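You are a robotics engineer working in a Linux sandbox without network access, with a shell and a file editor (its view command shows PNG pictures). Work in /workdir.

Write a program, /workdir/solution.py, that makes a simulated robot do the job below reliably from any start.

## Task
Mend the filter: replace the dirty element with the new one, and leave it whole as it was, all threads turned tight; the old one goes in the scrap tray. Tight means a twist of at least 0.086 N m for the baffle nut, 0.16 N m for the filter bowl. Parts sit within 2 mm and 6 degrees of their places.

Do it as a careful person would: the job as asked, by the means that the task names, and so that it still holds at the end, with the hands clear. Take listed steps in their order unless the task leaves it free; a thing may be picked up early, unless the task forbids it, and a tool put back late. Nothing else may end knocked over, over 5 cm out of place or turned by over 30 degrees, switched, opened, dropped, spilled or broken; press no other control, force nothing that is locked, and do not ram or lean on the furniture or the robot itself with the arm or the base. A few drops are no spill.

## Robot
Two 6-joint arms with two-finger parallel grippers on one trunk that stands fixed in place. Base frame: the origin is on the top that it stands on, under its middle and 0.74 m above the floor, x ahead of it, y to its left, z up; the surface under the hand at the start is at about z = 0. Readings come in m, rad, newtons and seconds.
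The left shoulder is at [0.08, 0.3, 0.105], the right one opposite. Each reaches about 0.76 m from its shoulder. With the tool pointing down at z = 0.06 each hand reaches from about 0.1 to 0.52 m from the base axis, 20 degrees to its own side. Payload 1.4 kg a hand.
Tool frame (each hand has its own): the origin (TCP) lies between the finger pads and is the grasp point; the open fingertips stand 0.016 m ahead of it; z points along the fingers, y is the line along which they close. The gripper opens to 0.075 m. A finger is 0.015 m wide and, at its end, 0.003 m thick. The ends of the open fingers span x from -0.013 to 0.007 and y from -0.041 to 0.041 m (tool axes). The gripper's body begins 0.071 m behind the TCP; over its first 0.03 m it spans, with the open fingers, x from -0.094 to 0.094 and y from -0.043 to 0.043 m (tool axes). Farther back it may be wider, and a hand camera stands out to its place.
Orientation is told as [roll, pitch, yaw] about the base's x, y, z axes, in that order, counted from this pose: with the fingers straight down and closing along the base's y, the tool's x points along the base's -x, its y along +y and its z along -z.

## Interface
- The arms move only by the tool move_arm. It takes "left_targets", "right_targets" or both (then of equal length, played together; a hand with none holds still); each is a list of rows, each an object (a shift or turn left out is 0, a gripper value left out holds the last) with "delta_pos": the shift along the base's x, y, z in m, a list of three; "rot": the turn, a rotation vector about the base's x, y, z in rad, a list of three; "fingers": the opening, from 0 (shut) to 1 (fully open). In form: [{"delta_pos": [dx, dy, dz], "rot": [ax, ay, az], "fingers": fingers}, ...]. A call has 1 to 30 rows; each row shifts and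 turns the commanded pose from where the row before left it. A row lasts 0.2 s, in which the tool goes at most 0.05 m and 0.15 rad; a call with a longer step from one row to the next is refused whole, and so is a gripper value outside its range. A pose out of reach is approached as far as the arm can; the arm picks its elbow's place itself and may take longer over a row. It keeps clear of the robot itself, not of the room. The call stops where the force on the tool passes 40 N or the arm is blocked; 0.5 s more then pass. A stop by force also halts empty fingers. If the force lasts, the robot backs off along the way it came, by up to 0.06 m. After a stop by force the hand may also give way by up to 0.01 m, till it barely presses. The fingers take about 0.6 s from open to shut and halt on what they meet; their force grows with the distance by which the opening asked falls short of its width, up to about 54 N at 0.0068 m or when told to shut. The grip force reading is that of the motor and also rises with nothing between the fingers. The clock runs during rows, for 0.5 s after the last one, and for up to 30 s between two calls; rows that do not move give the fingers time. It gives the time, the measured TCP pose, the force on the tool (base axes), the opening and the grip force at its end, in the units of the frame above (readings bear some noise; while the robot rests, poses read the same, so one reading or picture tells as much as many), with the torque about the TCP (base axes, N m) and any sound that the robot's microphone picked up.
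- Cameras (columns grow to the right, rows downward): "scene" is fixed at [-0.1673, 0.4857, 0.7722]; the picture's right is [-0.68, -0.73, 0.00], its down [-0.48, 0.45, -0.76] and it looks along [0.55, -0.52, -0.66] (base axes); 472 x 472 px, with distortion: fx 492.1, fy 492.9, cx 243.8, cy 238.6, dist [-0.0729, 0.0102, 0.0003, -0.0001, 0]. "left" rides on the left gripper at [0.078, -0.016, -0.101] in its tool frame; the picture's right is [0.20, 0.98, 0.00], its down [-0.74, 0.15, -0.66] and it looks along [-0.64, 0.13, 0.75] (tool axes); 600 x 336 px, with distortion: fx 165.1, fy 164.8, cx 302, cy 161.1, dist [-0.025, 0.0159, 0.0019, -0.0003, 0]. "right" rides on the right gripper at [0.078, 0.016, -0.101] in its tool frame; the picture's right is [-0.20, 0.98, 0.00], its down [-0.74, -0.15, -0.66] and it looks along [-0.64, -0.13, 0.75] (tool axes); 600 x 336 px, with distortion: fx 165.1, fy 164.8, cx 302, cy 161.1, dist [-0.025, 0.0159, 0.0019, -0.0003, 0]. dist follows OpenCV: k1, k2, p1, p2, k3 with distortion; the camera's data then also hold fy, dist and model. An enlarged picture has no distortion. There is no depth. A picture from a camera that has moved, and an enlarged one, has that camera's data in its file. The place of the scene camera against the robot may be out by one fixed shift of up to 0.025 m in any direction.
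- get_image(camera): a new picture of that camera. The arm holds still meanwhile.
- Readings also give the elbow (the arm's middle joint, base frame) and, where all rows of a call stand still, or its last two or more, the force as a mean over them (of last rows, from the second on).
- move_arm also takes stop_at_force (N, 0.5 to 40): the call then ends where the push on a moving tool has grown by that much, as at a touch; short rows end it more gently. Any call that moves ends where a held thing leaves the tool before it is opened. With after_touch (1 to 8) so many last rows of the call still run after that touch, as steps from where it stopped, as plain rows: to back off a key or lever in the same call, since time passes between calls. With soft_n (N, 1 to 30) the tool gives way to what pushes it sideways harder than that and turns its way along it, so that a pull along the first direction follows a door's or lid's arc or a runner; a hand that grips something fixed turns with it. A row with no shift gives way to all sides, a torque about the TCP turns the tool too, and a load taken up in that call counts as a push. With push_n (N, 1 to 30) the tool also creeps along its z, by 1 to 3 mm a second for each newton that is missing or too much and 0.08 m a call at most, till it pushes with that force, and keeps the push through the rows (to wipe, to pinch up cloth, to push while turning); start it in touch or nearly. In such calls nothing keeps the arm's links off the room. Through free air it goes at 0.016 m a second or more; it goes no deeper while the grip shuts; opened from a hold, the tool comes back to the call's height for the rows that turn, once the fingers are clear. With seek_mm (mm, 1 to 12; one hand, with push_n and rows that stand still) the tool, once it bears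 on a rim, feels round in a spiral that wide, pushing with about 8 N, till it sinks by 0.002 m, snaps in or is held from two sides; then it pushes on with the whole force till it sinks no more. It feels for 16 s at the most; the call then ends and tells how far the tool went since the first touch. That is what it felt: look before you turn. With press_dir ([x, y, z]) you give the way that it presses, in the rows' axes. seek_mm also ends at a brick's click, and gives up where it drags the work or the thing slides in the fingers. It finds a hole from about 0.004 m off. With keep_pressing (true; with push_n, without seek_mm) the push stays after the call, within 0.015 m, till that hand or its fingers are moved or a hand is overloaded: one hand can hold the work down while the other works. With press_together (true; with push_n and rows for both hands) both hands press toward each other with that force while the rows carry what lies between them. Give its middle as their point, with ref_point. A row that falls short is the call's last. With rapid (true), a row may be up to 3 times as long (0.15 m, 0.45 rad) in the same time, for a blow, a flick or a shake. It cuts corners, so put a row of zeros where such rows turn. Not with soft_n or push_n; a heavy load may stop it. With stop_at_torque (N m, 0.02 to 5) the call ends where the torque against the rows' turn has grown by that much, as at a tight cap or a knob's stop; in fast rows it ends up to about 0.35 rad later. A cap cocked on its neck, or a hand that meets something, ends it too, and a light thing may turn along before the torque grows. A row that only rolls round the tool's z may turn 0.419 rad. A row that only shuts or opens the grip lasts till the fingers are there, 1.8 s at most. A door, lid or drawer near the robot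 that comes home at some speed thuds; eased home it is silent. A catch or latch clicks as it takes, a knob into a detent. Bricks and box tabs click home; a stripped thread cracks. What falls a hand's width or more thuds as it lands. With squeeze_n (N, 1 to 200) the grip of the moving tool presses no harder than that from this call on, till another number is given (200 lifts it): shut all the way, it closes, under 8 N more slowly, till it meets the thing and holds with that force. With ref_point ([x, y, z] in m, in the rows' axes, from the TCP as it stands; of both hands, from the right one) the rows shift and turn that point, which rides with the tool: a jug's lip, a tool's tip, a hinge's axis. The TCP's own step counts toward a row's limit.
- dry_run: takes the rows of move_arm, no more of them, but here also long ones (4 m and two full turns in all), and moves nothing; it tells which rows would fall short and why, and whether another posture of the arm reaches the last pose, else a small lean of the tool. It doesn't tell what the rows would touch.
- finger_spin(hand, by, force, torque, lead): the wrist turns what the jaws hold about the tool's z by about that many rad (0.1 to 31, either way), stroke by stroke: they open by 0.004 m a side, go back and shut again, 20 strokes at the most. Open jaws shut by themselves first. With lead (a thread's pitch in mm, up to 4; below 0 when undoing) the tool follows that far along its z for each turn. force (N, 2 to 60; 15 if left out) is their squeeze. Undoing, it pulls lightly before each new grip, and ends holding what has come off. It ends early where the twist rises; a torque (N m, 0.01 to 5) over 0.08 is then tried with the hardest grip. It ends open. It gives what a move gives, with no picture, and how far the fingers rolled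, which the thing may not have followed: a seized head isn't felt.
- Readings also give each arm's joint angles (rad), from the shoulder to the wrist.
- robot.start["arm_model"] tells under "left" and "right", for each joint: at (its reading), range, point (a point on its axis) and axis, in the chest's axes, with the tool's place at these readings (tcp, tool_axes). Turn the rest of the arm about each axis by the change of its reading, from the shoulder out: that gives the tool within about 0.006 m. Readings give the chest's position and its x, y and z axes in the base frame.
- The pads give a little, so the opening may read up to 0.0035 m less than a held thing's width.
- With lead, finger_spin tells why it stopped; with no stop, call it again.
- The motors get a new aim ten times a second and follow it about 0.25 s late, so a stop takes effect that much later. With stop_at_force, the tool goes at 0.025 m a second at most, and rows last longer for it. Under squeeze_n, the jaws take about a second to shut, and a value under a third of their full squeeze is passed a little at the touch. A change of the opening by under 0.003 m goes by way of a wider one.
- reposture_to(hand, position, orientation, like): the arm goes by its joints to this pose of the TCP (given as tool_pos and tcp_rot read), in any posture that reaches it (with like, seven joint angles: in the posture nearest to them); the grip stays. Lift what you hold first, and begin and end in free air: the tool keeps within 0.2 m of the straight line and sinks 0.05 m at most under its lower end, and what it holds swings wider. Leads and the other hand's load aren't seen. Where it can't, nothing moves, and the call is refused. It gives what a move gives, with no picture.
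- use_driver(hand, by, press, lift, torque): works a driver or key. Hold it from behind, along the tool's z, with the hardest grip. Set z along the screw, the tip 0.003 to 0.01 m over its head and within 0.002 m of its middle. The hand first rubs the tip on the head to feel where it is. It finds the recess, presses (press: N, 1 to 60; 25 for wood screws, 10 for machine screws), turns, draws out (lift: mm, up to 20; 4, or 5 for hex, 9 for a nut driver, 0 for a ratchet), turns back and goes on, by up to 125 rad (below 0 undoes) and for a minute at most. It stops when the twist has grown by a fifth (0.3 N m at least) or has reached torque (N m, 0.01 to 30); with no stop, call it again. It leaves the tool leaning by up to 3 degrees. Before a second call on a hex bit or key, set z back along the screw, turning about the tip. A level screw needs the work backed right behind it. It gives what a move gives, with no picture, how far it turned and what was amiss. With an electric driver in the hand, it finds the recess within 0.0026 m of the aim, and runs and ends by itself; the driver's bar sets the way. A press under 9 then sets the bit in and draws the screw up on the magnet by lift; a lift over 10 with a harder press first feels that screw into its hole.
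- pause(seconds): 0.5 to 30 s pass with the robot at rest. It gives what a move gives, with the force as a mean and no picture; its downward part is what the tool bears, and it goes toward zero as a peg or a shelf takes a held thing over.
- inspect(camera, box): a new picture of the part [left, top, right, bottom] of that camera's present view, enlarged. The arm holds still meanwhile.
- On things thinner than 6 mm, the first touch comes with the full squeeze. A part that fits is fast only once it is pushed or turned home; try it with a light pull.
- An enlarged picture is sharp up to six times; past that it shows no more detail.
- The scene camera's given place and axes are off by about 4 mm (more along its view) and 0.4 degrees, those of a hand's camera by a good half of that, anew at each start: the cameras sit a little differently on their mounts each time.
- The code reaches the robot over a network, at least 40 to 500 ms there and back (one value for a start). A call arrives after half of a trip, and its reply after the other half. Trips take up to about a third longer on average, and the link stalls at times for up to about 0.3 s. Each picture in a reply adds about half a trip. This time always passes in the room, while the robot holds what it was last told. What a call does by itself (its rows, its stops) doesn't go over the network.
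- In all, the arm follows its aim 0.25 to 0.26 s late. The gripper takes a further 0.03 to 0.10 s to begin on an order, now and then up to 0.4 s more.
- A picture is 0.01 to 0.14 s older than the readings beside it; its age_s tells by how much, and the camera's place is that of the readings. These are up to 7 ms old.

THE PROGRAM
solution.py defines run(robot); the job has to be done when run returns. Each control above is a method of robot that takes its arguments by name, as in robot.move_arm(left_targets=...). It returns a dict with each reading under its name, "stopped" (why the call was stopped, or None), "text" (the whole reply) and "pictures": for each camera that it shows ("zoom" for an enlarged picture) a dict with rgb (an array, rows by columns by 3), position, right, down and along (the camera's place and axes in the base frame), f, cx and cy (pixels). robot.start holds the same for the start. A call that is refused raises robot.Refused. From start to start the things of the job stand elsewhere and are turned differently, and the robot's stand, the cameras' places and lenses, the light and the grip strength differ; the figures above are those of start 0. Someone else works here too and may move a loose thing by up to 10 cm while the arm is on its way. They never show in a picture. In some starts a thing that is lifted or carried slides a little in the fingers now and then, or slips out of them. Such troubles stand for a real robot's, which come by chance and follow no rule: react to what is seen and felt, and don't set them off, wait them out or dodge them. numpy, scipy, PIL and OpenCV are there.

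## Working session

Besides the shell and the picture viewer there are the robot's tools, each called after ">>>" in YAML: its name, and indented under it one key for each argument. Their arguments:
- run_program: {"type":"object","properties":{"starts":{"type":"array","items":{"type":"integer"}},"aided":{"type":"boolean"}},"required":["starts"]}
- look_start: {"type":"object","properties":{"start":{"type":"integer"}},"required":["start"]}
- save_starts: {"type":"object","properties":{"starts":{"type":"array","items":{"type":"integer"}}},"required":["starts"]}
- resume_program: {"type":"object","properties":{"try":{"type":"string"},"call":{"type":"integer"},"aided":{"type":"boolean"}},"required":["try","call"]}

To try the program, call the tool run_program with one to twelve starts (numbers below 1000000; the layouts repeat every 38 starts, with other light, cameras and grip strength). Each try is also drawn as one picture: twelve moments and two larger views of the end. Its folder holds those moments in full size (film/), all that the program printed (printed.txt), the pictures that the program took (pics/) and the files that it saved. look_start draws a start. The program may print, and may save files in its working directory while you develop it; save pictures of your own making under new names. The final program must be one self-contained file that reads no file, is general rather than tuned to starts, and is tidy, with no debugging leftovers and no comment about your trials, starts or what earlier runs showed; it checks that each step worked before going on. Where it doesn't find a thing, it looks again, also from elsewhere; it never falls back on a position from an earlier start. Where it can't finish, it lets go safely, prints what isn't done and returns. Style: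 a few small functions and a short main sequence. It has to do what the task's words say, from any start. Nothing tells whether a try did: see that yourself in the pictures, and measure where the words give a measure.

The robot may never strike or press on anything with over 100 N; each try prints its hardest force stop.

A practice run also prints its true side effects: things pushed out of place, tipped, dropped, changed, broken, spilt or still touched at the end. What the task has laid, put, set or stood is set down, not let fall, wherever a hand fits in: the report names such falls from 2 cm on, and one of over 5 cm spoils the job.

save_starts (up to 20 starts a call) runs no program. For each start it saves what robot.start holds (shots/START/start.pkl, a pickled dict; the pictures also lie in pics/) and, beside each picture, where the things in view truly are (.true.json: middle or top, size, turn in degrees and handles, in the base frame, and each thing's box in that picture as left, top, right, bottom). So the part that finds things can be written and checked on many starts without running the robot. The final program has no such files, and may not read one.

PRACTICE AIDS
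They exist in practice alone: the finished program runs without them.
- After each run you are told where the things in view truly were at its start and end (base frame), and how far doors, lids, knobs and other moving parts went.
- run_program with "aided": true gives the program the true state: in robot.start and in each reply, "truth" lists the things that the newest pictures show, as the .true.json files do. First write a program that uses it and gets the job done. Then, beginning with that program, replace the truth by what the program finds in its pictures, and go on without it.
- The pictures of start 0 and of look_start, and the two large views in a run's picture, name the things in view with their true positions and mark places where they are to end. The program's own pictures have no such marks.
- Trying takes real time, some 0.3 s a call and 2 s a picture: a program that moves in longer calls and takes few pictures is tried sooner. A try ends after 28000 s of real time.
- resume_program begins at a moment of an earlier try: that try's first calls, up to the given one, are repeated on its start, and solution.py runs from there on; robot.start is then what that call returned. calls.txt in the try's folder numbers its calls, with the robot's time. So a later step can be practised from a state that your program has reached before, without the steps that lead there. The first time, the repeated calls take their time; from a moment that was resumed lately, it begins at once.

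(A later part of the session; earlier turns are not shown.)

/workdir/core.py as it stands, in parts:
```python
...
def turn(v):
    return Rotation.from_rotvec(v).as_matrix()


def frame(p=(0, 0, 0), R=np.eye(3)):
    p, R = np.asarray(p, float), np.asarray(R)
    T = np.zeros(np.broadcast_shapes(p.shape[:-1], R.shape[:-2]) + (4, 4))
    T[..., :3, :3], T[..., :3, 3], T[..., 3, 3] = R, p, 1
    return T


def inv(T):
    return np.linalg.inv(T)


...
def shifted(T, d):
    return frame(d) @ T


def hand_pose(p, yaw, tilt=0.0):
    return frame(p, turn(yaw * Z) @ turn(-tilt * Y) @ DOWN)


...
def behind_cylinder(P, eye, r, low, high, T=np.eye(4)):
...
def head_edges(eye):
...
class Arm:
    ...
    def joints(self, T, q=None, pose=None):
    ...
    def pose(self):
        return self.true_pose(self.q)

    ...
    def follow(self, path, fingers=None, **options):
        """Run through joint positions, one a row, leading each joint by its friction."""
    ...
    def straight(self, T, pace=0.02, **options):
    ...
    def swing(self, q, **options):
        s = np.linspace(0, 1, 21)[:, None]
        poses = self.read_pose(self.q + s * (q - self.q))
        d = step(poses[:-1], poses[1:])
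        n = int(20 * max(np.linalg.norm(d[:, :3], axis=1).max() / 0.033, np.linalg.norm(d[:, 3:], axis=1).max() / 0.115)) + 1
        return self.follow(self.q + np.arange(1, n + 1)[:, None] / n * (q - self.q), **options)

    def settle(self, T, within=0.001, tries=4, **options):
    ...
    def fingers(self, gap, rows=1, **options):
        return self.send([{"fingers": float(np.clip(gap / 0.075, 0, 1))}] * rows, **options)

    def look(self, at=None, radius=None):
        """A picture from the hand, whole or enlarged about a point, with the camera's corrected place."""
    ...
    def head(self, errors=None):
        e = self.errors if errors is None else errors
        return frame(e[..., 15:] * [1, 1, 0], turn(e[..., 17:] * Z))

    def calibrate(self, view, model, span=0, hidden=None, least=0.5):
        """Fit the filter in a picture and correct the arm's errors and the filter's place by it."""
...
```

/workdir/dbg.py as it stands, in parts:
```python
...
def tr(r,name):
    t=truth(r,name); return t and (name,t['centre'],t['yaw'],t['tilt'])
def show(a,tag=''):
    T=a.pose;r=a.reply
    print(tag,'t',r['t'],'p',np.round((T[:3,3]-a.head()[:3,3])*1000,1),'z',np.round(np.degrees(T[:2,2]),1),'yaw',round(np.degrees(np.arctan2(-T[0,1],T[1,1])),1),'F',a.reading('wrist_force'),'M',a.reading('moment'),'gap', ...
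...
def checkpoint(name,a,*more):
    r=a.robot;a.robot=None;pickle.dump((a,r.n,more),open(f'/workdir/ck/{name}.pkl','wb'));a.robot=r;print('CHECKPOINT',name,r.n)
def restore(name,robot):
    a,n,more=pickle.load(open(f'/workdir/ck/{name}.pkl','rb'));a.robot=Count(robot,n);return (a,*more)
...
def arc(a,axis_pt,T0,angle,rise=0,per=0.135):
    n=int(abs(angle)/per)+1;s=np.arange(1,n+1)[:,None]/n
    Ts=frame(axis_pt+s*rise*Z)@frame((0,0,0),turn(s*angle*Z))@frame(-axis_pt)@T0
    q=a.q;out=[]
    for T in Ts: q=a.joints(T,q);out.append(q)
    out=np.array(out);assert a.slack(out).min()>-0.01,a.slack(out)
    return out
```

View /workdir/pics/s.png

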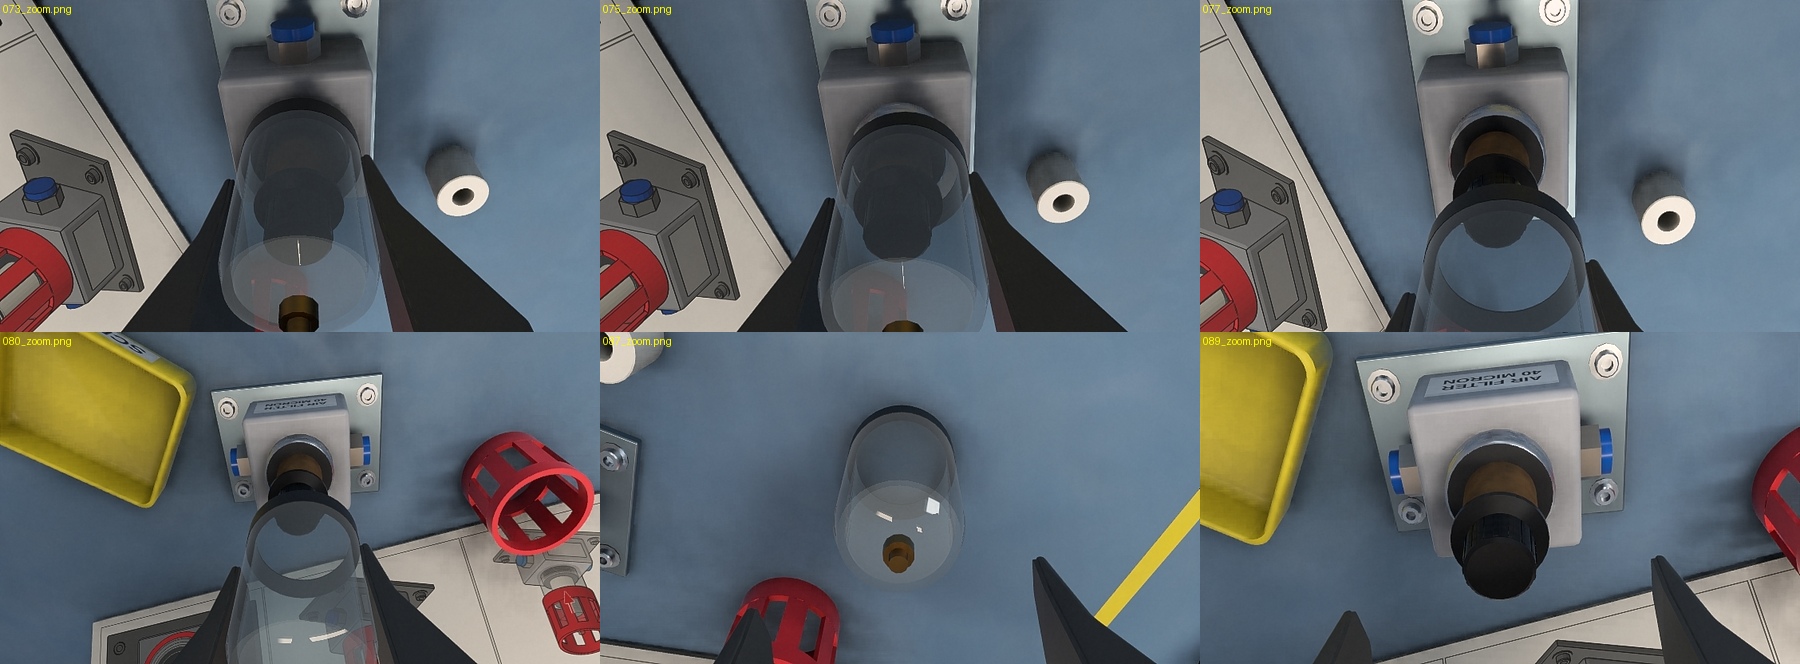

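```bash
cd /workdir && ls && wc -l core.py dbg.py && cat core.py
```

```text
__pycache__
ck
core.py
dbg.py
dev.py
dims.py
edge.py
fit0.pkl
fit10.pkl
fit15.pkl
fit2.pkl
kin.py
lay.py
pics
runs
scenefit.pkl
sheet.py
shots
solution.py
start0
t1.py
t2.py
t3.py
t4.py
vis.py
  443 core.py
   50 dbg.py
  493 total
import cv2
import numpy as np
from scipy.spatial.transform import Rotation

X, Y, Z = np.eye(3)
DOWN = np.diag([-1.0, 1.0, -1.0])


def unit(v):
    return v / (np.linalg.norm(v, axis=-1, keepdims=True) + 1e-12)


def turn(v):
    return Rotation.from_rotvec(v).as_matrix()


def frame(p=(0, 0, 0), R=np.eye(3)):
    p, R = np.asarray(p, float), np.asarray(R)
    T = np.zeros(np.broadcast_shapes(p.shape[:-1], R.shape[:-2]) + (4, 4))
    T[..., :3, :3], T[..., :3, 3], T[..., 3, 3] = R, p, 1
    return T


def inv(T):
    return np.linalg.inv(T)


def nudge(x):
    return frame(x[..., :3], turn(x[..., 3:]))


def step(A, B):
    """Shift and turn from pose A to pose B, in the axes that both are given in."""
    R = B[..., :3, :3] @ np.swapaxes(A[..., :3, :3], -1, -2)
    return np.concatenate([B[..., :3, 3] - A[..., :3, 3], Rotation.from_matrix(R).as_rotvec()], -1)


def offset(A, B):
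    return step(np.eye(4), inv(A) @ B)


def carry(T, P):
    return P @ T[:3, :3].T + T[:3, 3]


def shifted(T, d):
    return frame(d) @ T


def hand_pose(p, yaw, tilt=0.0):
    return frame(p, turn(yaw * Z) @ turn(-tilt * Y) @ DOWN)


ANY, BRIGHT, DARK, RED, BLUE, BRASS = range(6)
MIX = np.float32([[0, 0, 0], [.33, .33, .33], [-.33, -.33, -.33], [.5, -.3, -.2], [-.6, 0, .6], [.4, .2, -.6]])


class View:
    def __init__(self, picture):
        self.rgb = picture["rgb"]
        axes = np.array([picture["right"], picture["down"], picture["along"]]).T
        self.T = frame(picture["position"], Rotation.from_matrix(axes).as_matrix())
        self.f = np.array([picture["f"], picture.get("fy", picture["f"])])
        self.c = np.array([picture["cx"], picture["cy"]])
        self.k = picture.get("dist", (0, 0))
        self.size = np.array(self.rgb.shape[1::-1])
        self.log = np.log(cv2.GaussianBlur(self.rgb.astype(np.float32), (0, 0), 0.8) + 25)

    def bend(self, x):
        r = np.minimum((x * x).sum(-1, keepdims=True), 6)
        return 1 + self.k[0] * r + self.k[1] * r * r

    def pixel(self, P, T=np.eye(4)):
        d = carry(inv(self.T) @ T, P)
        x = d[..., :2] / np.maximum(d[..., 2:], 1e-3)
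        return self.c + self.f * x * self.bend(x)

    def ray(self, uv):
        x = seen = (np.asarray(uv, float) - self.c) / self.f
        for _ in range(6):
            x = seen / self.bend(x)
        return unit(np.concatenate([x, np.ones_like(x[..., :1])], -1) @ self.T[:3, :3].T)

    def on_plane(self, uv, z):
        d = self.ray(uv)
        return self.T[:3, 3] + d * (z - self.T[2, 3]) / np.minimum(d[..., 2:], -1e-3)

    def holds(self, uv, margin=2):
        return ((uv >= margin) & (uv <= self.size - 1 - margin)).all(-1)

    def eye(self, T):
        return carry(inv(T), self.T[:3, 3])


def line(a, b, out, kind, gap=0.002):
    a, b = np.array(a, float), np.array(b, float)
    n = max(2, int(np.linalg.norm(b - a) / gap))
    s = (np.arange(n)[:, None] + 0.5) / n
    return np.hstack([a + s * (b - a), np.tile(np.r_[unit(b - a), out, kind], (n, 1))])


def circle(r, z, kind, sign=1):
    a = np.linspace(0, 2 * np.pi, int(np.clip(r / 0.0004, 16, 56)), endpoint=False)[:, None]
    d = np.cos(a) * X + np.sin(a) * Y
    return np.hstack([r * d + z * Z, np.cross(Z, d), sign * d, np.full_like(a, kind)])


def facing(edges, eye):
    return ((eye - edges[:, :3]) * edges[:, 6:9]).sum(1) > 0


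def rim(r, z, end, eye, kind):
    """The half of a cylinder's upper (end 1) or lower (end -1) rim that lies on its outline."""
    edges = circle(r, z, kind)
    if (eye[2] - z) * end > 0:
        return edges[~facing(edges, eye)]
    edges = edges[facing(edges, eye)]
    edges[:, 6:9] = end * Z
    return edges


def flanks(r, low, high, eye, kind):
    e = unit(eye * [1, 1, 0])
    k = min(r / np.hypot(*eye[:2]), 1)
    sides = [k * e + s * np.sqrt(1 - k * k) * np.cross(Z, e) for s in (1, -1)]
    return np.vstack([line(r * d + low * Z, r * d + high * Z, d, kind, 0.0015) for d in sides])


def cylinder(r, low, high, eye, kind):
    return np.vstack([flanks(r, low, high, eye, kind), rim(r, low, -1, eye, kind), rim(r, high, 1, eye, kind)])


def placed(edges, T):
    R = T[:3, :3].T
    return np.hstack([carry(T, edges[:, :3]), edges[:, 3:6] @ R, edges[:, 6:9] @ R, edges[:, 9:]])


def behind_cylinder(P, eye, r, low, high, T=np.eye(4)):
    P, eye = carry(inv(T), P), carry(inv(T), eye)
    d = eye - P
    a, b = (d[:, :2] ** 2).sum(1), (P * d)[:, :2].sum(1)
    root = np.sqrt(np.maximum(b * b - a * ((P[:, :2] ** 2).sum(1) - r * r), 0))
    ends = (np.array([[low], [high]]) - P[:, 2]) / d[:, 2]
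    return np.maximum(np.maximum((-b - root) / a, ends.min(0)), 0.004) < np.minimum((root - b) / a, ends.max(0))


def behind_box(P, eye, low, high):
    a, b = (np.array(low) - P) / (eye - P), (np.array(high) - P) / (eye - P)
    return np.maximum(np.minimum(a, b).max(1), 0.004) < np.maximum(a, b).min(1)


def head_edges(eye):
    edges = []
    plugs = [frame(0.0245 * Z, turn(s * np.pi / 2 * X)) for s in (1, -1)]
    for s in (1, -1):
        for out, along, a, b in ((s * X, Y, 0.035, 0.0475), (s * Y, X, 0.0495, 0.033)):
            if not a < eye @ out < a + 0.02:
                kind = BRIGHT if eye @ out > a else ANY
                edges.append(line(a * out - b * along + 0.004 * Z, a * out + b * along + 0.004 * Z, out, kind, 0.003))
    for T in plugs:
        edges.append(placed(cylinder(0.008, 0.0355, 0.0395, carry(inv(T), eye), BLUE), T))
    if eye[0] < -0.05:
        corners = [[-0.028, y, z] for y, z in ((-.022, .014), (.022, .014), (.022, .036), (-.022, .036))]
        edges += [line(corners[i], corners[i - 3], out, BRIGHT) for i, out in enumerate((-Z, Y, Z, -Y))]
    edges = np.vstack(edges)
    hidden = behind_box(edges[:, :3], eye, [-0.0275, -0.0275, 0], [0.0275, 0.0275, 0.044])
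    for T in plugs:
        hidden |= behind_cylinder(edges[:, :3], eye, 0.0095, 0.028, 0.035, T)
        hidden |= behind_cylinder(edges[:, :3], eye, 0.0077, 0.028, 0.039, T)
    return edges[~hidden]


def guard_edges(eye):
    inner = circle(0.023, 0.06, RED, -1)
    return np.vstack([cylinder(0.026, 0, 0.06, eye, RED), inner[~facing(inner, eye)]])


def drain_edges(eye):
    return np.vstack([rim(0.003, 0.084, 1, eye, BRASS), flanks(0.005, 0.073, 0.078, eye, BRASS)])


def whole_edges(eye):
    head = head_edges(eye)
    top = frame(0.044 * Z)
    head = head[~behind_cylinder(head[:, :3], eye, 0.027, 0.044, 0.115)]
    return np.vstack([head, placed(guard_edges(eye - 0.044 * Z), top), placed(drain_edges(eye - 0.044 * Z), top)])


def finger_edges(gap):
    edges = []
    for s in (1, -1):
        a, b, c, d = [[0.0052, s * (gap / 2 + y), z] for y, z in ((0.0003, .0152), (.0029, .0152), (.0087, -.0135), (.018, -.034))]
        edges += [line(a, b, Z, DARK, 0.0003), line(b, c, s * Y, DARK, 0.001), line(c, d, s * Y, DARK, 0.001)]
    return np.vstack(edges)


def drawn(view, edges, T):
    uv = view.pixel(edges[:, :3], T)
    along = unit(view.pixel(edges[:, :3] + 1e-4 * edges[:, 3:6], T) - uv)
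    out = along[:, ::-1] * [1, -1]
    out *= np.sign(((view.pixel(edges[:, :3] + 1e-4 * edges[:, 6:9], T) - uv) * out).sum(1))[:, None]
    return uv, along, out


def contrast(drop, kind):
    signed = np.einsum("n...c,nc->n...", drop, MIX[kind])
    signed[kind == ANY] = 0.8 * np.sqrt((drop[kind == ANY] ** 2).mean(-1))
    return np.maximum(signed, 0)


def nearest_edges(view, uv, along, out, kind, spread):
    s = np.arange(-1, 1.001, 1 / (2 * round(max(3 * spread, 3) + 2))) * round(max(3 * spread, 3) + 2)
    colour = 0
    for side in (-1.5, 0, 1.5):
        at = np.float32(uv[:, None] + out[:, None] * s[:, None] + side * along[:, None])
        colour = colour + cv2.remap(view.log, at, None, cv2.INTER_LINEAR, borderMode=cv2.BORDER_REPLICATE) / 3
    g = contrast(colour[:, :-4] - colour[:, 4:], kind)
    a, b, c, s = g[:, :-2], g[:, 1:-1], g[:, 2:], s[3:-3]
    merit = ((b >= a) & (b > c)) * b / (b + 0.08) * np.exp(-0.5 * (s / (spread + 0.7)) ** 2)
    best = np.arange(len(uv)), merit.argmax(1)
    a, b, c = a[best], b[best], c[best]
    miss = s[best[1]] + 0.5 * np.clip(0.5 * (a - c) / np.minimum(a - 2 * b + c, -1e-6), -0.5, 0.5)
    return miss, (merit[best] > 0) * view.holds(uv) * b * b / (b * b + 0.05 ** 2)


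def best_shift(view, edges, T, span, coarse=3):
    uv, _, out = drawn(view, edges, T)
    small = cv2.resize(view.log, None, fx=1 / coarse, fy=1 / coarse, interpolation=cv2.INTER_AREA)
    m = int(span / coarse)
    du, dv = [np.pad(cv2.Sobel(small, cv2.CV_32F, *d, scale=-0.25), [(2 * m, 2 * m)] * 2 + [(0, 0)]) for d in ((1, 0), (0, 1))]
    cells = np.round((uv + 0.5) / coarse - 0.5).astype(int) + m
    inside = ((cells >= 0) & (cells < np.array(du.shape[1::-1]) - 2 * m)).all(1)
    votes = np.zeros((2 * m + 1, 2 * m + 1), np.float32)
    for (u, v), n, kind in zip(cells[inside], np.float32(out[inside]), edges[inside, 9:].astype(int)):
        window = np.s_[v:v + 2 * m + 1, u:u + 2 * m + 1]
        g = contrast((du[window] * n[0] + dv[window] * n[1])[None], kind)[0]
        votes += g / (g + 0.1)
    v, u = np.unravel_index(cv2.GaussianBlur(votes, (0, 0), 0.8).argmax(), votes.shape)
    return np.array([u - m, v - m]) * coarse


class Fit:
    """The pose near a guess at which a model's edges lie on those of the picture."""

    def __init__(self, view, model, guess, doubt, span=0, spread=5, hidden=None):
        doubt = np.asarray(doubt, float)
        prior = np.linalg.inv(np.diag(doubt ** 2) if doubt.ndim == 1 else doubt)
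        x = np.zeros(6)

        def linearise():
            T = guess @ nudge(x)
            edges = model(view.eye(T))
            if hidden:
                edges = edges[~hidden(carry(T, edges[:, :3]), view)]
            uv = np.array([view.pixel(edges[:, :3], U) for U in guess @ nudge(x + 1e-5 * np.eye(7, 6))])
            return T, edges, np.moveaxis(uv[:6] - uv[6], 0, -1) / 1e-5

        if span:
            T, edges, J = linearise()
            J = J.mean(0)
            x = np.linalg.solve(J.T @ J + prior, J.T @ best_shift(view, edges, T, span))
        for s in np.r_[np.geomspace(spread, 0.7, 10), 0.7, 0.7]:
            T, edges, J = linearise()
            uv, along, out = drawn(view, edges, T)
            miss, weight = nearest_edges(view, uv, along, out, edges[:, 9].astype(int), s)
            J, dx = np.einsum("nk,nkj->nj", out, J), np.zeros(6)
            for _ in range(4):
                w = weight / (1 + ((miss - J @ dx) / s) ** 2) ** 2 / (2 * s) ** 2
                self.information = J.T @ (J * w[:, None])
                dx = np.linalg.solve(self.information + prior, J.T @ (w * miss) - prior @ x)
            x = x + dx
        self.T, self.x = guess @ nudge(x), x
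        self.cov = np.linalg.inv(self.information + prior)
        self.score = (weight * (abs(miss) < 1)).sum() / max(view.holds(uv).sum(), 0.6 * len(uv))
        self.uv, self.miss, self.weight, self.edges = uv, miss, weight, edges


class Arm:
    JOINTS = [0, 1, 3, 4, 5, 6]
    FRICTION = np.array([5, 9.5, 10, 7, 6.5, 7]) / 1000

    def __init__(self, robot, side):
        self.robot, self.side, self.reply = robot, side, robot.start
        model, chest = robot.start["arm_model"][side], np.array(robot.start["chest position"])
        self.home, self.range, self.points, self.axes = (np.array(model[k])[self.JOINTS] for k in ("at", "range", "point", "axis"))
        self.points, self.axes = self.points + chest, unit(self.axes)
        self.tool = frame(model["tcp"] + chest, Rotation.from_matrix(np.array(model["tool_axes"]).T).as_matrix())
        self.lens = View(robot.start["pictures"][side])
        self.mount = inv(self.tool) @ self.lens.T
        self.true_mount = self.mount.copy()
        self.errors = np.zeros(18)
        self.doubt = np.diag(np.r_[[0.03, 0.04, 0.04, 0.04, 0.04, 0.06], [0.04] * 3, [0.003] * 3, [0.008] * 3, 0.03, 0.03, 0.2] ** 2)
        self.q, self.drag = self.home.copy(), np.zeros(6)

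    def chain(self, q):
        T, points, axes = np.eye(4), [], []
        for i in range(6):
            points.append(np.broadcast_to(T[..., :3, :3] @ self.points[i] + T[..., :3, 3], q.shape[:-1] + (3,)))
            axes.append(np.broadcast_to(T[..., :3, :3] @ self.axes[i], q.shape[:-1] + (3,)))
            R = turn((q[..., i] - self.home[i])[..., None] * self.axes[i])
            T = T @ frame(self.points[i] - R @ self.points[i], R)
        return T @ self.tool, np.stack(points, -2), np.stack(axes, -2)

    def read_pose(self, q):
        return self.chain(q)[0]

    def true_pose(self, q, errors=None):
        e = self.errors if errors is None else errors
        T, points, axes = self.chain(q)
        weight = T @ [-0.044, 0, -0.13, 1]
        lever = np.cross(axes, weight[..., None, :3] - points)[..., 1:4, 2]
        sag = e[..., 6:9] * lever
        sag = np.concatenate([0 * sag[..., :1], sag, 0 * sag[..., :2]], -1)
        return self.read_pose(q + e[..., :6] + sag) @ nudge(e[..., 9:15])

    def joints(self, T, q=None, pose=None):
        q = np.broadcast_to(self.q if q is None else q, T.shape[:-2] + (6,))
        for _ in range(25):
            now, points, axes = self.chain(q)
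            miss = step((pose or self.true_pose)(q), T)
            if abs(miss).max() < 2e-5:
                break
            J = np.concatenate([np.cross(axes, now[..., None, :3, 3] - points), axes], -1)
            dq = np.linalg.solve(J @ np.swapaxes(J, -1, -2) + 1e-4 * np.eye(6), J @ miss[..., None])[..., 0]
            q = q + dq / np.maximum(1, abs(dq).max(-1, keepdims=True) / 0.5)
        return np.where(abs(miss).max(-1, keepdims=True) < 1e-3, q, np.nan)

    def slack(self, q):
        return np.nan_to_num(np.minimum(q - self.range[:, 0], self.range[:, 1] - q).min(-1), nan=-9)

    def take(self, reply):
        self.reply = reply
        R = Rotation.from_euler("xyz", self.reading("tcp_rot")).as_matrix() @ DOWN
        self.q = self.joints(frame(self.reading("tool_pos"), R), np.array(self.reading("joint angles"))[self.JOINTS], self.read_pose)
        return reply

    def reading(self, name):
        return self.reply[f"{self.side}_{name}"]

    @property
    def pose(self):
        return self.true_pose(self.q)

    def send(self, rows, **options):
        return self.take(self.robot.move_arm(**{self.side + "_targets": rows}, **options))

    def follow(self, path, fingers=None, **options):
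        """Run through joint positions, one a row, leading each joint by its friction."""
        while len(path):
            aims, last = [self.q + self.FRICTION * self.drag], self.q
            while len(path) and len(aims) < 28:
                self.drag = np.clip(self.drag + (path[0] - last) / 0.003, -1, 1)
                aim = path[0] + self.FRICTION * self.drag
                d = step(*self.read_pose(np.array([aims[-1], aim])))
                n = int(max(np.linalg.norm(d[:3]) / 0.048, np.linalg.norm(d[3:]) / 0.147)) + 1
                aims += list(np.linspace(aims[-1], aim, n + 1)[1:])
                last, path = path[0], path[1:]
            poses = self.read_pose(np.array(aims))
            rows = [{"delta_pos": d[:3].tolist(), "rot": d[3:].tolist()} for d in step(poses[:-1], poses[1:])]
            if fingers is not None:
                rows[0]["fingers"] = fingers
            if self.send(rows, **options)["stopped"]:
                self.drag = np.zeros(6)
                return False
        return True

    def straight(self, T, pace=0.02, **options):
        now = self.pose
        d = step(now, T)
        n = int(max(np.linalg.norm(d[:3]) / pace, np.linalg.norm(d[3:]) / 0.1)) + 1
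        s = np.arange(1, n + 1)[:, None] / n
        path = self.joints(frame(now[:3, 3] + s * d[:3], turn(s * d[3:]) @ now[:3, :3]))
        if self.slack(path).min() < -0.01:
            raise Exception("unreachable %s" % path)
        return self.follow(path, **options)

    def swing(self, q, **options):
        s = np.linspace(0, 1, 21)[:, None]
        poses = self.read_pose(self.q + s * (q - self.q))
        d = step(poses[:-1], poses[1:])
        n = int(20 * max(np.linalg.norm(d[:, :3], axis=1).max() / 0.033, np.linalg.norm(d[:, 3:], axis=1).max() / 0.115)) + 1
        return self.follow(self.q + np.arange(1, n + 1)[:, None] / n * (q - self.q), **options)

    def settle(self, T, within=0.001, tries=4, **options):
        for _ in range(tries):
            if not self.straight(T, **options):
                return False
            d = step(self.pose, T)
            if np.linalg.norm(d[:3]) < within and np.linalg.norm(d[3:]) < 0.015:
                break
        return True

    def fingers(self, gap, rows=1, **options):
        return self.send([{"fingers": float(np.clip(gap / 0.075, 0, 1))}] * rows, **options)

    def look(self, at=None, radius=None):
        """A picture from the hand, whole or enlarged about a point, with the camera's corrected place."""
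        if at is None:
            picture = self.robot.get_image(camera=self.side)["pictures"][self.side]
        else:
            self.lens.T = self.pose @ self.true_mount
            half = np.clip(radius * self.lens.f[0] / carry(inv(self.lens.T), at)[2], 28, self.lens.size[1] / 2)
            half = np.array([half * self.lens.size[0] / self.lens.size[1], half])
            middle = np.clip(self.lens.pixel(at), half, self.lens.size - half)
            box = np.round(np.r_[middle - half, middle + half]).astype(int).tolist()
            picture = self.robot.inspect(camera=self.side, box=box)["pictures"]["zoom"]
        view = View(picture)
        view.q = self.q
        view.T = self.pose @ self.true_mount
        return view

    def find_mount(self):
        view = self.look(carry(self.pose, np.zeros(3)), 0.04)
        fit = Fit(view, lambda eye: finger_edges(self.reading("finger_gap")), self.pose, [0.003] * 3 + [1e-4] * 3, span=30)
        if fit.score > 0.5:
            self.true_mount = inv(fit.T) @ view.T
        return view, fit

    def head(self, errors=None):
        e = self.errors if errors is None else errors
        return frame(e[..., 15:] * [1, 1, 0], turn(e[..., 17:] * Z))

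    def calibrate(self, view, model, span=0, hidden=None, least=0.5):
        """Fit the filter in a picture and correct the arm's errors and the filter's place by it."""
        def seen(errors):
            return inv(self.true_pose(view.q, errors) @ self.true_mount) @ self.head(errors)

        def slopes(errors):
            return offset(seen(errors), seen(errors + 1e-5 * np.eye(18))).T / 1e-5

        doubt = self.doubt + np.diag(np.r_[[0.002] * 6, [0] * 3, [0.0003] * 3, [0] * 6] ** 2)
        H = slopes(self.errors)
        fit = Fit(view, model, self.head(), H @ doubt @ H.T + np.diag([0.001] * 3 + [0.005] * 3) ** 2, span, hidden=hidden)
        if fit.score > least:
            measured, errors = inv(view.T) @ fit.T, self.errors
            noise = fit.cov + np.diag([0.0002] * 3 + [0.004] * 3) ** 2
            for _ in range(3):
                H = slopes(errors)
                gain = doubt @ H.T @ np.linalg.inv(H @ doubt @ H.T + noise)
                errors = self.errors + gain @ (offset(seen(errors), measured) + H @ (errors - self.errors))
            self.errors, self.doubt = errors, doubt - gain @ H @ doubt
            view.T = self.true_pose(view.q) @ self.true_mount
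        return fit
```

```bash
cd /workdir && cat dbg.py && cat solution.py && cat sheet.py && ls runs ck
```

```text
from core import *
import pickle
np.set_printoptions(linewidth=220,suppress=True)
def truth(r,name):
    t=[t for t in r['truth'] if t['name']==name and 'centre' in t]
    return t[0] if t else None
def tr(r,name):
    t=truth(r,name); return t and (name,t['centre'],t['yaw'],t['tilt'])
def show(a,tag=''):
    T=a.pose;r=a.reply
    print(tag,'t',r['t'],'p',np.round((T[:3,3]-a.head()[:3,3])*1000,1),'z',np.round(np.degrees(T[:2,2]),1),'yaw',round(np.degrees(np.arctan2(-T[0,1],T[1,1])),1),'F',a.reading('wrist_force'),'M',a.reading('moment'),'gap',a.reading('finger_gap'),a.reading('finger_force'),(r['stopped'] or '')[:70],*[l for l in r['text'].split('\n') if not l.startswith(('left','right','chest','t:')) and l!=r['stopped']])
def overlay(view,fits,k=2):
    im=cv2.resize(view.rgb,None,fx=k,fy=k,interpolation=cv2.INTER_CUBIC)
    for f in fits:
        for u,o,w in zip(f.uv,f.miss,f.weight):
            if abs(u).max()<5000: cv2.circle(im,tuple(np.round((u+.5)*k-.5).astype(int).tolist()),1,(0,255,0) if w>.4 and abs(o)<1 else (255,0,255),-1)
    return im
def save(name,im): cv2.imwrite(name,im[...,::-1])
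def state(a): return dict(errors=a.errors,doubt=a.doubt,true_mount=a.true_mount,drag=a.drag)
class Fake:
    def __init__(s,start): s.start=start
class Count:
    def __init__(s,robot,n=0): s._r=robot;s.n=n;s.start=robot.start;s.Refused=robot.Refused
    def __getattr__(s,k):
        f=getattr(s._r,k)
        def g(**kw):
            s.n+=1;return f(**kw)
        return g
def checkpoint(name,a,*more):
    r=a.robot;a.robot=None;pickle.dump((a,r.n,more),open(f'/workdir/ck/{name}.pkl','wb'));a.robot=r;print('CHECKPOINT',name,r.n)
def restore(name,robot):
    a,n,more=pickle.load(open(f'/workdir/ck/{name}.pkl','rb'));a.robot=Count(robot,n);return (a,*more)
def begin(robot):
    robot=Count(robot)
    F=np.array(truth(robot.start,'filter bowl')['centre'])*[1,1,0]
    a=Arm(robot,'left' if F[1]>0 else 'right');a.errors[15:17]=F[:2]
    az=np.arctan2(F[1]-a.points[0][1],F[0]-0.06);u=np.array([np.cos(az),np.sin(az),0])
    a.straight(hand_pose(a.pose[:3,3]*[1,1,0]+[-0.03,0,0.2],a.q[0]*(1 if a.side=='right' else -1),0.35))
    for i,(dz,dr,yaw,tilt) in enumerate([(.2,-.04,0,.3),(.18,-.02,.9,.15),(.18,-.02,-.9,.15),(.17,-.05,0,.55),(.16,-.02,0,.1)]):
        a.swing(a.joints(hand_pose(a.head()[:3,3]+dz*Z+dr*u,az+yaw,tilt)))
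        if i==0: v,f=a.find_mount();print('mount',f.score,f.x[:3]*1000)
        f=a.calibrate(a.look(a.head()[:3,3]+.045*Z,.085),whole_edges,span=60);print(i,round(f.score,2),np.round(f.x[:3]*1000,1),np.degrees(f.x[3:]).round(1))
    return a,az,u
def arc(a,axis_pt,T0,angle,rise=0,per=0.135):
    n=int(abs(angle)/per)+1;s=np.arange(1,n+1)[:,None]/n
    Ts=frame(axis_pt+s*rise*Z)@frame((0,0,0),turn(s*angle*Z))@frame(-axis_pt)@T0
    q=a.q;out=[]
    for T in Ts: q=a.joints(T,q);out.append(q)
    out=np.array(out);assert a.slack(out).min()>-0.01,a.slack(out)
    return out
import sys; sys.path.insert(0,'/workdir')
from dbg import *
def run(robot):
    a,az,u=restore('bowl31',robot);t=np.cross(Z,u)
    F=a.head()[:3,3]
    def at(yaw,z): return frame(F,turn((az+yaw)*Z))@hand_pose([-0.003,0,z],0)
    z=0.085
    a.follow(arc(a,F,at(0,z),-1.6));show(a,'back')
    for i in range(8):
        a.fingers(0,squeeze_n=25)
        a.follow(arc(a,F,at(-1.6,a.pose[2,3]),3.2,0.0015));show(a,'turned');a.look(F+.06*Z,.06);print(tr(a.reply,'filter bowl'))
        if a.straight(shifted(a.pose,0.012*Z),pace=0.004,stop_at_force=7): break
        show(a,'pull')
        a.fingers(0.062)
        a.follow(arc(a,F,at(1.6,z),-3.2))
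    show(a,'free');a.look(F+.06*Z,.06);print(tr(a.reply,'filter bowl'))
    a.straight(shifted(a.pose,0.06*Z),pace=0.01);a.look(F+.06*Z,.06);show(a,'up');print(tr(a.reply,'filter bowl'))
    a.follow(arc(a,F,a.pose,-1.6));a.look(F+.08*Z,.08);show(a,'up');print(tr(a.reply,'filter bowl'))
    P=np.array([0.25,-0.12,0])
    a.straight(hand_pose(P+.155*Z,az+.5));a.straight(hand_pose(P+.055*Z,az+.5));show(a,'over')
    a.straight(hand_pose(P+.026*Z,az+.5),pace=0.003,stop_at_force=5);show(a,'down');print(tr(a.reply,'filter bowl'))
    a.fingers(0.075);a.straight(hand_pose(P+.12*Z,az+.5));a.look(P+0.04*Z,.06);print(tr(a.reply,'filter bowl'))
    a.straight(hand_pose(F+.13*Z,az));a.look(F+.055*Z,.055)
    checkpoint('bowloff31',a,az,u)
import sys
from PIL import Image, ImageDraw
def sheet(files,out,cols=3,scale=1.0):
    ims=[Image.open(f).convert('RGB') for f in files]
    ims=[i.resize((int(i.width*scale),int(i.height*scale)),Image.LANCZOS) for i in ims]
    w=max(i.width for i in ims);h=max(i.height for i in ims)
    rows=(len(ims)+cols-1)//cols
    W=Image.new('RGB',(w*cols,h*rows))
    for j,i in enumerate(ims):
        W.paste(i,(w*(j%cols),h*(j//cols)))
        ImageDraw.Draw(W).text((w*(j%cols)+3,h*(j//cols)+3),files[j].split('/')[-1],fill=(255,255,0))
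    W.save(out)
if __name__=='__main__':
    sheet(sys.argv[4:],sys.argv[1],int(sys.argv[2]),float(sys.argv[3]))
ck:
bowl31.pkl
bowloff31.pkl

runs:
002_start1
004_start2
005_start2
006_start22
006_start26
006_start30
006_start4
006_start7
006_start8
007_start0
007_start10
007_start15
007_start2
008_start8
009_start31
010_start31
011_start31
```

```bash
cd /workdir && ls runs/011_start31 runs/011_start31/pics | head -60; cat runs/011_start31/calls.txt | tail -20; python -c "
import json;d=json.load(open('shots/31/pics/000_scene.true.json'))
for t in (d if isinstance(d,list) else d.get('things',d)): print(t)
"
```

```text
runs/011_start31:
calls.txt
film
film.png
pics
printed.txt
solution.py

runs/011_start31/pics:
043_zoom.json
043_zoom.png
049_zoom.json
049_zoom.png
057_zoom.json
057_zoom.png
065_zoom.json
065_zoom.png
073_zoom.json
073_zoom.png
075_zoom.json
075_zoom.png
077_zoom.json
077_zoom.png
080_zoom.json
080_zoom.png
087_zoom.json
087_zoom.png
089_zoom.json
089_zoom.png
50 99.3 s move_arm
51 100.5 s move_arm
52 106.4 s move_arm
53 108.3 s move_arm
54 114.3 s move_arm
55 114.8 s inspect
56 116.6 s move_arm
57 117.0 s inspect
58 119.5 s move_arm
59 119.8 s inspect
60 123.6 s move_arm
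61 123.9 s inspect
62 126.8 s move_arm
63 128.8 s move_arm
64 131.2 s move_arm
65 132.6 s move_arm
66 134.5 s move_arm
67 134.9 s inspect
68 137.8 s move_arm
69 138.2 s inspect
{'name': 'new element', 'centre': [0.244, -0.233, 0.014], 'size': [0.024, 0.024, 0.028], 'yaw': -7.0, 'tilt': 0, 'foot_top_z': [0.0, 0.028], 'box': [208, 350, 222, 371]}
{'name': 'baffle nut', 'centre': [0.318, -0.275, 0.091], 'size': [0.029, 0.029, 0.018], 'yaw': -90.0, 'tilt': 0, 'foot_top_z': [0.082, 0.1], 'box': [195, 291, 208, 306]}
{'name': 'filter bowl', 'centre': [0.318, -0.275, 0.086], 'size': [0.044, 0.044, 0.084], 'yaw': -90.0, 'tilt': 0, 'foot_top_z': [0.044, 0.128], 'box': [190, 280, 214, 319]}
{'name': 'bowl guard', 'centre': [0.318, -0.275, 0.074], 'size': [0.052, 0.052, 0.06], 'yaw': -90.0, 'tilt': 0, 'foot_top_z': [0.044, 0.104], 'box': [187, 284, 217, 328]}
{'name': 'dirty element', 'centre': [0.318, -0.275, 0.068], 'size': [0.024, 0.024, 0.028], 'yaw': -90.0, 'tilt': 0, 'foot_top_z': [0.054, 0.082], 'box': [196, 306, 209, 318]}
{'name': 'scrap tray', 'top': [0.282, -0.392, 0.004], 'size': [0.09, 0.07], 'yaw': 56.0}
{'name': 'air filter leaflet', 'centre': [0.502, -0.246, 0.133], 'size': [0.42, 0.193, 0.265], 'yaw': -78.0, 'tilt': 0, 'foot_top_z': [0.0, 0.265], 'box': [8, 172, 224, 383]}
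{'name': 'buzzer', 'centre': [0.368, 0.16, 0.014], 'size': [0.05, 0.05, 0.028], 'yaw': 90.0, 'tilt': 0, 'foot_top_z': [0.0, 0.028]}
{'name': 'signal tower leaflet', 'centre': [0.587, 0.285, 0.133], 'size': [0.42, 0.193, 0.265], 'yaw': -90.0, 'tilt': 0, 'foot_top_z': [0.0, 0.265]}
{'name': 'red lens', 'centre': [0.248, 0.18, 0.029], 'size': [0.05, 0.05, 0.058], 'yaw': 90.0, 'tilt': 0, 'foot_top_z': [0.0, 0.058], 'box': [-1, 473, 15, 484]}
{'name': 'scrap tray', 'centre': [0.282, -0.392, 0.015], 'size': [0.1, 0.08, 0.03], 'yaw': -124.0, 'tilt': 0, 'foot_top_z': [0.0, 0.03], 'box': [229, 292, 282, 333]}
{'name': 'green lens', 'centre': [0.278, 0.095, 0.029], 'size': [0.05, 0.05, 0.058], 'yaw': 90.0, 'tilt': 0, 'foot_top_z': [0.0, 0.058], 'box': [21, 427, 62, 478]}
```

View /workdir/start0/pics/000_scene.png

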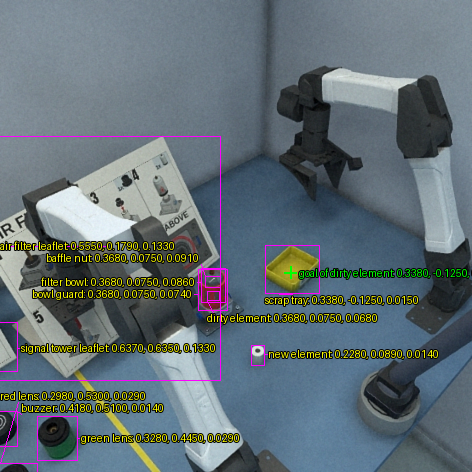

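View /workdir/runs/011_start31/pics/089_zoom.png

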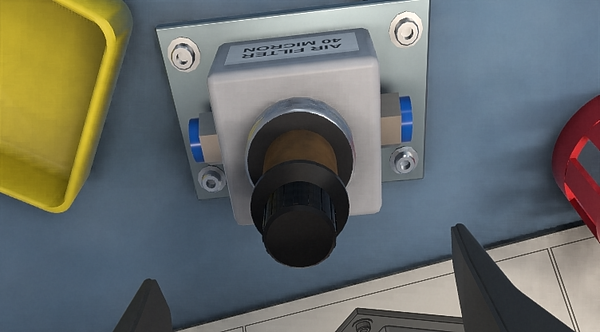

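```bash
cd /workdir && cat > solution.py <<'EOF'
import sys; sys.path.insert(0,'/workdir')
from dbg import *
def keep(name,v):
    pickle.dump(v,open(name+'.pkl','wb'))
def run(robot):
    a,az,u=restore('bowloff31',robot);t=np.cross(Z,u)
    F=a.head()[:3,3]
    def at(yaw,z,x=0): return frame(F,turn((az+yaw)*Z))@hand_pose([x,0,z],0)
    def bare(eye):
        e=head_edges(eye);return e[~behind_cylinder(e[:,:3],eye,0.017,0.044,0.1)]
    for i,(dz,dr,yaw,tilt) in enumerate([(.12,-.02,0,.6),(.125,0,1.2,0),(.125,0,-1.2,0)]):
        a.swing(a.joints(hand_pose(F+dz*Z+dr*u,az+yaw,tilt)))
        v=a.look(F+.05*Z,.06);f=a.calibrate(v,bare,span=30);print(i,round(f.score,2),np.round(f.x[:3]*1000,1),np.degrees(f.x[3:]).round(1))
        v.head=inv(v.T)@f.T;keep(f'nut{i}',v)
        F=a.head()[:3,3]
    z=0.103
    a.follow(arc(a,F,at(-1.2,.125),-0.4));a.fingers(0.04);a.settle(at(-1.6,z),pace=.005);show(a,'at');a.look(F+.08*Z,.035)
    for i in range(10):
        a.fingers(0,squeeze_n=20);show(a,'grip')
        a.follow(arc(a,F,at(-1.6,a.pose[2,3]),3.2,0.001));show(a,'turned');a.look(F+.08*Z,.035);print(tr(a.reply,'baffle nut'))
        if a.straight(shifted(a.pose,0.012*Z),pace=0.004,stop_at_force=7): break
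        show(a,'pull')
        a.fingers(0.035)
        a.follow(arc(a,F,at(1.6,z),-3.2))
    show(a,'free');keep('nutfree',a.look(F+.085*Z,.035));print(tr(a.reply,'baffle nut'))
    a.straight(shifted(a.pose,0.02*Z),pace=0.01);keep('nutup',a.look(F+.095*Z,.045));show(a,'up');print(tr(a.reply,'baffle nut'))
    a.follow(arc(a,F,a.pose,-1.6));keep('nutup2',a.look(F+.095*Z,.045));show(a,'up');print(tr(a.reply,'baffle nut'))
    checkpoint('nutoff31',a,az,u)
EOF
```

```text
(no output)
```

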